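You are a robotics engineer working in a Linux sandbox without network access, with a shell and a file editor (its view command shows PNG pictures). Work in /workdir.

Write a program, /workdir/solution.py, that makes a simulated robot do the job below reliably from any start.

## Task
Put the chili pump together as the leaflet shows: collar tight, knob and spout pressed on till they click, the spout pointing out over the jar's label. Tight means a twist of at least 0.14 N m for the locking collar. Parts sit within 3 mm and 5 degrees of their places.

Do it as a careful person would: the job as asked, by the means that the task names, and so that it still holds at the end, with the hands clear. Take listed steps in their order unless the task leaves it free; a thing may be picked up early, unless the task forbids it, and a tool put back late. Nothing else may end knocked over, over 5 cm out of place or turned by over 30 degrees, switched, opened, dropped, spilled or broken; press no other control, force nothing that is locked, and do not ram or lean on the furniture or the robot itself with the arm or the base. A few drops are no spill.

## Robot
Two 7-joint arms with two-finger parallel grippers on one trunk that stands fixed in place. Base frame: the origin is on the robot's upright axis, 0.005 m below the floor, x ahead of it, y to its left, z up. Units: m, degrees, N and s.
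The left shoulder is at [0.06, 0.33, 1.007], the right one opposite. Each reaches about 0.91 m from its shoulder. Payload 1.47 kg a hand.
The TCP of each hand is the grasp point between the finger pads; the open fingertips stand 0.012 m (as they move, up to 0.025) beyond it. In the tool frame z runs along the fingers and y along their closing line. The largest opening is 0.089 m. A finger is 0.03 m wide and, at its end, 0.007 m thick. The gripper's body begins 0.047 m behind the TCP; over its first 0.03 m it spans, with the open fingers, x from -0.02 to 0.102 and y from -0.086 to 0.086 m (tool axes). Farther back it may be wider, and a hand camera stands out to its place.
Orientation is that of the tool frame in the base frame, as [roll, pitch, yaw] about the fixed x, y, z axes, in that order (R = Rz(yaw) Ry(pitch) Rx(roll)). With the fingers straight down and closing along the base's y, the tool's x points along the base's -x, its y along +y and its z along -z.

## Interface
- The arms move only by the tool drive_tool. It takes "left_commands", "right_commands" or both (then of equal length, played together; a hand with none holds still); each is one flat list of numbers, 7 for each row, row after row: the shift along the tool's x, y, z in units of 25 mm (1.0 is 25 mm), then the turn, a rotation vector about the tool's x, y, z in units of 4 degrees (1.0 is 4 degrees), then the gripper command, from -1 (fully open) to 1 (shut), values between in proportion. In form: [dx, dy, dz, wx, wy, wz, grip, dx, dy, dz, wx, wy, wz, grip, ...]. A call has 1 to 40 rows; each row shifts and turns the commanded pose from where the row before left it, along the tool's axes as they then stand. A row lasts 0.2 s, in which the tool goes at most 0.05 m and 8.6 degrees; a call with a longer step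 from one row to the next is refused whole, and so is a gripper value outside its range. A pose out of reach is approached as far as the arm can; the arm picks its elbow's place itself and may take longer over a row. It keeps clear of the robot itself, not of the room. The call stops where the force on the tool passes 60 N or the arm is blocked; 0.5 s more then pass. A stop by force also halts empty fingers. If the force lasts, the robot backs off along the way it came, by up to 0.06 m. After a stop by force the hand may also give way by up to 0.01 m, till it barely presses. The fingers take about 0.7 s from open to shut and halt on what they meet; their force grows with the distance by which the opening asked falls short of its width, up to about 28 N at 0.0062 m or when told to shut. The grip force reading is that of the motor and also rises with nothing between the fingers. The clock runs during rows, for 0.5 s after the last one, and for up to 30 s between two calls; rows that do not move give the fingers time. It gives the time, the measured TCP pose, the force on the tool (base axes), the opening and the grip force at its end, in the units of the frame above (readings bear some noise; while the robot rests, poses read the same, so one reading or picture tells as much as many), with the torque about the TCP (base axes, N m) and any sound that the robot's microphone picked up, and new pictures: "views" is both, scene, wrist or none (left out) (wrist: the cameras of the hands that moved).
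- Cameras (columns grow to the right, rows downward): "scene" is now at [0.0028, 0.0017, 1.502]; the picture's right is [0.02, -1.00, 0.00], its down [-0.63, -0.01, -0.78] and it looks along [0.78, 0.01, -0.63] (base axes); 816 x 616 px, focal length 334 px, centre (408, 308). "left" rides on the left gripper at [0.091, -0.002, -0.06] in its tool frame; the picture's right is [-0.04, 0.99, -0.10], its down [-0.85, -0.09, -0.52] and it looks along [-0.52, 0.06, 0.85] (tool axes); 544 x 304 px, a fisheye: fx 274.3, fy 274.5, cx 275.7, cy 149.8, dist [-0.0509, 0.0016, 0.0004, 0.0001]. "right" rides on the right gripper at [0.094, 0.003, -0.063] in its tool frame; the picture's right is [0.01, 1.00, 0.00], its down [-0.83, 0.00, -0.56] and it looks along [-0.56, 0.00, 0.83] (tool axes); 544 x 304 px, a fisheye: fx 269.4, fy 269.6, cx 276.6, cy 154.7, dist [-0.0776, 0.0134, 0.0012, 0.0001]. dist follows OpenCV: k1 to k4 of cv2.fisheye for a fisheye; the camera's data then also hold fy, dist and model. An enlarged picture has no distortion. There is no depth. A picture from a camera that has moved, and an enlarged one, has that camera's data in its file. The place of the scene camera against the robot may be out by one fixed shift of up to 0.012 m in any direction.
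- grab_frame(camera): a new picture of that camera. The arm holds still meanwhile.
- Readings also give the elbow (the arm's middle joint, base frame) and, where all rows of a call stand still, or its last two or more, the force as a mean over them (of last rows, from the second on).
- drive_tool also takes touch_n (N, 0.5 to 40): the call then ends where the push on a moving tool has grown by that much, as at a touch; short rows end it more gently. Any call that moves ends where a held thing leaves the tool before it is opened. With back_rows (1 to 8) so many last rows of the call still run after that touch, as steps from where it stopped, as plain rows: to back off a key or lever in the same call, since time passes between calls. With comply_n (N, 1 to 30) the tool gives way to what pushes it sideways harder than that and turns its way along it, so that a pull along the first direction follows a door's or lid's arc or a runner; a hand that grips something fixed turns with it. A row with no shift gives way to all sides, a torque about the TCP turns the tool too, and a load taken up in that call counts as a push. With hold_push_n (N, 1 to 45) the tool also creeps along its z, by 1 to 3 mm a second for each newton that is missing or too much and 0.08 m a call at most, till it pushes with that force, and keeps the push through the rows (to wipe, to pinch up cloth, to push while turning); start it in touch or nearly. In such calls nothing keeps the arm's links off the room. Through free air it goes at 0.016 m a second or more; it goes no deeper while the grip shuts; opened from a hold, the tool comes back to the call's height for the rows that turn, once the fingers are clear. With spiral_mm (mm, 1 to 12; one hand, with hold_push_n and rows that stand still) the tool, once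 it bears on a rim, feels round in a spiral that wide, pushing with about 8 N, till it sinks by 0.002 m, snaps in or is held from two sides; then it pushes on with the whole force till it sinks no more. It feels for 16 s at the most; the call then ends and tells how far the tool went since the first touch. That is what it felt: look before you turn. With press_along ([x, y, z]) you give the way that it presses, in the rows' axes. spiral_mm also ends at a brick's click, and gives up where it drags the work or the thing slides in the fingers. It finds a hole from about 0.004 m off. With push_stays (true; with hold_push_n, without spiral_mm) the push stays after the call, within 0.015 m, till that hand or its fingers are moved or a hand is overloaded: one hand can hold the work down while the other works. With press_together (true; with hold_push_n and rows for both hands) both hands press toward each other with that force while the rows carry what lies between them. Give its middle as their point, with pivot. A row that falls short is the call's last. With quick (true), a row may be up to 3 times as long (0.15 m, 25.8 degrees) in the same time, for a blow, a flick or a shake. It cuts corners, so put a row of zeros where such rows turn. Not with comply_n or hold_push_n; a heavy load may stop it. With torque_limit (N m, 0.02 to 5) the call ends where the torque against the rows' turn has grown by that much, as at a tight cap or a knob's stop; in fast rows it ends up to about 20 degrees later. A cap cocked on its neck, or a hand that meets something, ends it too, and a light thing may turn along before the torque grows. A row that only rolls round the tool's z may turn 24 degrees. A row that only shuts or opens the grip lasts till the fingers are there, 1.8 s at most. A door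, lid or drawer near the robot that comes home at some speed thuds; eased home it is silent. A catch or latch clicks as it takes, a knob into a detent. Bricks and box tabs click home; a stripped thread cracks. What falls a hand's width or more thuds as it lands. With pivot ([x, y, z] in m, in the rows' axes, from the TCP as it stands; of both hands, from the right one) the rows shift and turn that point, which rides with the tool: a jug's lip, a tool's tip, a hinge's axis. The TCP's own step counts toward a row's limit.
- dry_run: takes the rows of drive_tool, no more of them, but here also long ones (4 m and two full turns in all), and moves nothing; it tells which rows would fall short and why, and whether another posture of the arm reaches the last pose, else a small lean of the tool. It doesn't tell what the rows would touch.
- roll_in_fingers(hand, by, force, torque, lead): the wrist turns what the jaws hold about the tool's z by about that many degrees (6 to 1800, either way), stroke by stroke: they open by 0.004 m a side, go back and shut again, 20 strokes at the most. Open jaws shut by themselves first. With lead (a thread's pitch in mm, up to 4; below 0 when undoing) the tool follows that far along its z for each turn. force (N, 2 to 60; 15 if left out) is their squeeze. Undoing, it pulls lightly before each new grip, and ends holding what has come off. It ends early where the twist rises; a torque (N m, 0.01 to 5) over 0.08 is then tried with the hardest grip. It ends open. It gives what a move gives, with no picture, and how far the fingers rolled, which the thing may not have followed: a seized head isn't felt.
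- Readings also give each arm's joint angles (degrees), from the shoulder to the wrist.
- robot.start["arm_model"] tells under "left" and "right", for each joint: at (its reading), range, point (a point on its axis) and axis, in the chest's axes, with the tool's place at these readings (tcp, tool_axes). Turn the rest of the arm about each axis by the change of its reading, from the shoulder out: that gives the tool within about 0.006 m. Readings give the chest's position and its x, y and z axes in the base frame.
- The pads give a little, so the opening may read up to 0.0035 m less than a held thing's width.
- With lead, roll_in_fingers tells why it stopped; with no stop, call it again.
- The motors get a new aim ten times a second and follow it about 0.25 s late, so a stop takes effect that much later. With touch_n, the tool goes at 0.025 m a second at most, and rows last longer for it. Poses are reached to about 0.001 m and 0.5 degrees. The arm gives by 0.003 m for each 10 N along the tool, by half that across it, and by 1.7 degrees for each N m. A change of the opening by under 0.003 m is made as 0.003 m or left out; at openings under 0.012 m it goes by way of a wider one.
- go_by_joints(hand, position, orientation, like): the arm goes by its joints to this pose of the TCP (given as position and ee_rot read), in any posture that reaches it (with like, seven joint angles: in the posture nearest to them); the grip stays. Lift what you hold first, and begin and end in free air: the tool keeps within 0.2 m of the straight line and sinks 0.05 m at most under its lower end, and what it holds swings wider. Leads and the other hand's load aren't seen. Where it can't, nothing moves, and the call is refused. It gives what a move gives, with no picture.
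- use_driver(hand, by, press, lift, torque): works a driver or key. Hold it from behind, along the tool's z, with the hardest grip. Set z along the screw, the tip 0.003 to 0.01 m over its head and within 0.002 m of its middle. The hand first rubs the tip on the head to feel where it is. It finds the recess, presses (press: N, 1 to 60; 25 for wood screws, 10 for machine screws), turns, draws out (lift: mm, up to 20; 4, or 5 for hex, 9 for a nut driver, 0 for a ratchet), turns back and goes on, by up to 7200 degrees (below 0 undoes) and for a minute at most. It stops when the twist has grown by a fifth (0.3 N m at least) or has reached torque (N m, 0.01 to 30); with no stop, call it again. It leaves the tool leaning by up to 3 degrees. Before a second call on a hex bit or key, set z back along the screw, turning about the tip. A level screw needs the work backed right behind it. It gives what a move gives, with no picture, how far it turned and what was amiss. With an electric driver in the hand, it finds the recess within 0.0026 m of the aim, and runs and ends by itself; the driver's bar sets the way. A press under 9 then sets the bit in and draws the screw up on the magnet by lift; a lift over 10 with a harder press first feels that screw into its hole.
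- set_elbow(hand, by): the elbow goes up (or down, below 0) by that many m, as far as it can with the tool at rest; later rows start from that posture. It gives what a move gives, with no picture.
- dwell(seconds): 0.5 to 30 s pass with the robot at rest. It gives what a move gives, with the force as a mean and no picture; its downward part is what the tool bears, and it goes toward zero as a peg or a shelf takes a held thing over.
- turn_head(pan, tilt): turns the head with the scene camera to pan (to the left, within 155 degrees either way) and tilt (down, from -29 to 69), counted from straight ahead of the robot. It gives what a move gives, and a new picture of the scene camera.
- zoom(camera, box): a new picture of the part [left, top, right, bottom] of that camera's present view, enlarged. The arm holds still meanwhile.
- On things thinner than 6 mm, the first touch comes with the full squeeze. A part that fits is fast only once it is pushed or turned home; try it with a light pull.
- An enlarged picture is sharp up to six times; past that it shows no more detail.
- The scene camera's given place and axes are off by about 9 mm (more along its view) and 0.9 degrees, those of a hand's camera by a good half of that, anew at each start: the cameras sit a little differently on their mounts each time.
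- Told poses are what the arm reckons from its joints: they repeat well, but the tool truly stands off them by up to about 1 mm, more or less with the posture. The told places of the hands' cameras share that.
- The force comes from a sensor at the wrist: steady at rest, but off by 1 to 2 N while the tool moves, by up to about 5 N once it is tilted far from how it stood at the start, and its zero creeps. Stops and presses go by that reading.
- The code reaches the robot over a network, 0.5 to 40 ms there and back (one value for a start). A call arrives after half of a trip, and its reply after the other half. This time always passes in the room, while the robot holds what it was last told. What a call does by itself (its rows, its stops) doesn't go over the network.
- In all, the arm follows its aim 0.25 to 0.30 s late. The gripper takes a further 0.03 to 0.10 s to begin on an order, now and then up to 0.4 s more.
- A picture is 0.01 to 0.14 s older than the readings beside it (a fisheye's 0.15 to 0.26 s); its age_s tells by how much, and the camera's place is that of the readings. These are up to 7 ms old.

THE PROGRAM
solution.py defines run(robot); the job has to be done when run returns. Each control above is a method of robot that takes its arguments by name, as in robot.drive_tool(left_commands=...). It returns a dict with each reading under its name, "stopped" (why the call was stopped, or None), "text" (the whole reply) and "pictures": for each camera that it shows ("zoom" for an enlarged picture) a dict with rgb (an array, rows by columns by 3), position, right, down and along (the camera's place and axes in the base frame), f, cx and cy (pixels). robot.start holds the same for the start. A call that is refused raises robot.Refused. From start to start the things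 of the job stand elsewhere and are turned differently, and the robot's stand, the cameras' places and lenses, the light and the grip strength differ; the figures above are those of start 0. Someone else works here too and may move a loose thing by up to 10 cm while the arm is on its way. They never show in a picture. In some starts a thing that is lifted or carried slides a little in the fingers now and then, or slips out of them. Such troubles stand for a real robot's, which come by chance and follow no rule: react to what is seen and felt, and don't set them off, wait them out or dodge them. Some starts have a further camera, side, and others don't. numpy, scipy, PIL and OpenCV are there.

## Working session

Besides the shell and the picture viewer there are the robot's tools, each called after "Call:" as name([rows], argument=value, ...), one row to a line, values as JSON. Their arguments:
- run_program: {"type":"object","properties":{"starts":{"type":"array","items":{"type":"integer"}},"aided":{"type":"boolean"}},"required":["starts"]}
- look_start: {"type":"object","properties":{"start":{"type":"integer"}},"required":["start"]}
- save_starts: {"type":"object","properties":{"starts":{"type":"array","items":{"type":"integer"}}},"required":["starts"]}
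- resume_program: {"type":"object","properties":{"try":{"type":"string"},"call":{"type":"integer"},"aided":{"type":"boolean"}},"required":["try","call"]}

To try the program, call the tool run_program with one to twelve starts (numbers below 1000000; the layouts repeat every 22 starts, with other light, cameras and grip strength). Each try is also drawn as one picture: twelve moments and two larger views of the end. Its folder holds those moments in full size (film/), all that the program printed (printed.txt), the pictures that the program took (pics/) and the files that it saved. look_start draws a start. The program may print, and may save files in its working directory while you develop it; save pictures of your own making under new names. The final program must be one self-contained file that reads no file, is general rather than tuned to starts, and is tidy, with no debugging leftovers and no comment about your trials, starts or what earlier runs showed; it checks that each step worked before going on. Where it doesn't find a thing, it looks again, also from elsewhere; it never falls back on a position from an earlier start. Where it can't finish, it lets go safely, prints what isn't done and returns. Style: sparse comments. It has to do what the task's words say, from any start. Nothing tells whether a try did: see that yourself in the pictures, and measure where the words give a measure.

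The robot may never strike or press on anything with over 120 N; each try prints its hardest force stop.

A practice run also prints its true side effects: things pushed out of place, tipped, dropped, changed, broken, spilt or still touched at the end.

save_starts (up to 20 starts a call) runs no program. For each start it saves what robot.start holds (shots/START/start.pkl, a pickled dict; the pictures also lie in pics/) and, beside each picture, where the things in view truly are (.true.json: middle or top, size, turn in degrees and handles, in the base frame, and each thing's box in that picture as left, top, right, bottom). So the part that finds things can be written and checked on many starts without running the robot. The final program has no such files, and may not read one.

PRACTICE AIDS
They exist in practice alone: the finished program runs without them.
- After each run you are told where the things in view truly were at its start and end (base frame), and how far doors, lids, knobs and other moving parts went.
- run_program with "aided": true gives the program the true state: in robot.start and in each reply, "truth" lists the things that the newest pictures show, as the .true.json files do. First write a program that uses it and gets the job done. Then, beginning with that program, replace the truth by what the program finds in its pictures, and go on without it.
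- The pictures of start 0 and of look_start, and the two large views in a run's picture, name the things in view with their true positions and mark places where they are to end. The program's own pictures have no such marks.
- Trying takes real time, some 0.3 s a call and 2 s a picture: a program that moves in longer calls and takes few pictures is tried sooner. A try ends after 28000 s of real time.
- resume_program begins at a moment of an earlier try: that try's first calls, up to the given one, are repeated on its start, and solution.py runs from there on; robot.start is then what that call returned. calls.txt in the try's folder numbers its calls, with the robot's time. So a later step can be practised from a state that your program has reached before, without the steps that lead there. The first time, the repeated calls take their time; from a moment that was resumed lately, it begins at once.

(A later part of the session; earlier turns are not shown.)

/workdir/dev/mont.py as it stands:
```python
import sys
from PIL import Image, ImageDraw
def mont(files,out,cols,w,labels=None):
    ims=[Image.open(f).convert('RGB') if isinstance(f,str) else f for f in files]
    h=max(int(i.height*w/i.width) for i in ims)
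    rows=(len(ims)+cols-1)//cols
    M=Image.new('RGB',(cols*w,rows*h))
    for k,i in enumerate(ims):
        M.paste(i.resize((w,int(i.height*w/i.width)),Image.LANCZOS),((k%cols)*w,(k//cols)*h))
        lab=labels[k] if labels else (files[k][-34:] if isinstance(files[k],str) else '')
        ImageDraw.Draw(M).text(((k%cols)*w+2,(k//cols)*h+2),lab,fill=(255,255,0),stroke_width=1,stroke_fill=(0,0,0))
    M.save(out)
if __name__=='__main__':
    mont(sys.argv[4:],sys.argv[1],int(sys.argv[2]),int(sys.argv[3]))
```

Call:
run_program(starts=[21], aided=true)

```text
start 21: the program ran to its end; ended at 67 s after 64 calls; force stops 0; side effects: none; picture: runs/007_start21/film.png
truly, at the start (base frame, m): pump jar middle [0.64, 0.215, 0.804], turned 158.0 degrees; pump body middle [0.632, 0.038, 0.832], turned -133.0 degrees; pump plunger middle [0.67, -0.069, 0.801], turned -78.0 degrees; locking collar middle [0.57, -0.038, 0.761], turned 44.0 degrees; plunger knob middle [0.692, -0.13, 0.763], turned 62.0 degrees; pump spout middle [0.614, -0.248, 0.75], turned 115.0 degrees
truly, at the end (base frame, m): pump jar middle [0.64, 0.215, 0.804], turned 158.0 degrees; pump body middle [0.632, 0.038, 0.832], turned -133.0 degrees; pump plunger middle [0.67, -0.069, 0.801], turned -78.0 degrees; locking collar middle [0.57, -0.038, 0.761], turned 44.0 degrees; plunger knob middle [0.692, -0.13, 0.763], turned 62.0 degrees; pump spout middle [0.614, -0.248, 0.75], turned 115.0 degrees; pump parts board middle [0.627, -0.045, 0.758], turned -95.0 degrees
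632 [220.6579 146.5071] [316.1064 242.0577]
move t 49.9 left [0.4644, 0.208, 0.9688] [-179.8, 19.9, -180.0] F [-0.1, 0.4, -0.1] M [-0.08, -0.01, -0.01] w 0.0888 0.0 []
look left jar wanted [0.001  0.0009] 0.38244264758891466 got [0.0015 0.001 ] 0.3821835042855135 [172.3562  56.4766] [359.472  243.7283]
move t 51.5 left [0.5701, 0.2199, 1.0351] [180.0, -10.2, 170.0] F [0.2, 0.0, 0.2] M [-0.01, 0.03, 0.0] w 0.0888 0.1 []
look left jar wanted [-0.0003  0.0015] 0.38175968474769856 got [-0.0003  0.0015] 0.3817008139208532 [172.2217  56.7255] [359.0385 243.7308]
move t 54.3 left [0.3487, 0.4495, 1.0989] [179.9, 0.4, 179.9] F [-0.5, -0.3, 0.0] M [0.02, -0.06, 0.01] w 0.0888 0.1 []
move t 56.2 right [0.4506, 0.0505, 1.0496] [89.8, 45.2, 179.8] F [0.0, -0.3, 0.1] M [-0.02, -0.09, 0.05] w 0.0888 0.1 []
grip t 57.0 right [0.45, 0.0503, 1.0493] [89.8, 45.1, 179.7] F [-0.1, 0.1, 0.1] M [-0.01, -0.08, 0.04] w 0.0888 0.1 []
look scene gripper wanted [ 0.085  -0.0351] 0.2218431837966985 got [ 0.085  -0.0351] 0.2219020172910663 [331.8397 214.3009] [546.1886 376.1133]
grip t 58.2 right [0.4501, 0.0502, 1.0494] [89.8, 45.1, 179.7] F [0.0, 0.2, 0.0] M [0.01, -0.08, 0.06] w 0.0401 0.1 []
look scene gripper wanted [ 0.085  -0.0351] 0.2218431837966985 got [ 0.085  -0.0351] 0.2219020172910663 [331.8397 214.3009] [546.1886 376.1133]
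grip t 59.4 right [0.4501, 0.0502, 1.0494] [89.8, 45.1, 179.7] F [-0.1, 0.2, -0.1] M [0.02, -0.08, 0.05] w 0.0 22.7 []
look scene gripper wanted [ 0.085  -0.0351] 0.2218431837966985 got [ 0.085  -0.0351] 0.2219020172910663 [331.8397 214.3009] [546.1886 376.1133]
move t 62.8 right [0.4502, 0.0505, 1.0494] [-90.0, 44.7, -0.1] F [-0.2, 0.2, 0.0] M [0.01, -0.07, 0.04] w 0.0 22.8 []
grip t 64.1 right [0.4503, 0.0505, 1.0494] [-90.0, 45.1, 0.0] F [-0.3, 0.4, -0.1] M [0.01, -0.07, 0.01] w 0.0888 0.1 []
look scene gripper wanted [ 0.085  -0.0351] 0.2218431837966985 got [ 0.085  -0.0351] 0.2219020172910663 [331.8397 214.3009] [546.1886 376.1133]
grip t 65.3 right [0.4502, 0.0506, 1.0494] [-90.0, 45.1, 0.0] F [-0.3, 0.3, -0.1] M [0.01, -0.07, 0.01] w 0.0396 0.1 []
look scene gripper wanted [ 0.085  -0.0351] 0.2218431837966985 got [ 0.085  -0.0351] 0.2219020172910663 [331.8397 214.3009] [546.1886 376.1133]
grip t 66.5 right [0.4502, 0.0506, 1.0494] [-90.0, 45.1, 0.0] F [-0.4, 0.3, -0.1] M [0.01, -0.08, 0.0] w 0.0 22.9 []
look scene gripper wanted [ 0.085  -0.0351] 0.2218431837966985 got [ 0.085  -0.0351] 0.2219020172910663 [331.8397 214.3009] [546.1886 376.1133]
```

```bash
cd /workdir; cd runs/007_start21/pics; set -- *zoom.png; python3 ../../../dev/mont.py ../../../view/a.png 4 480 ${@:7:12}; python3 ../../../dev/mont.py ../../../view/b.png 4 480 ${@:19:10}; python3 ../../../dev/mont.py ../../../view/c.png 3 600 ${@:29:6}
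```

```text
(no output)
```

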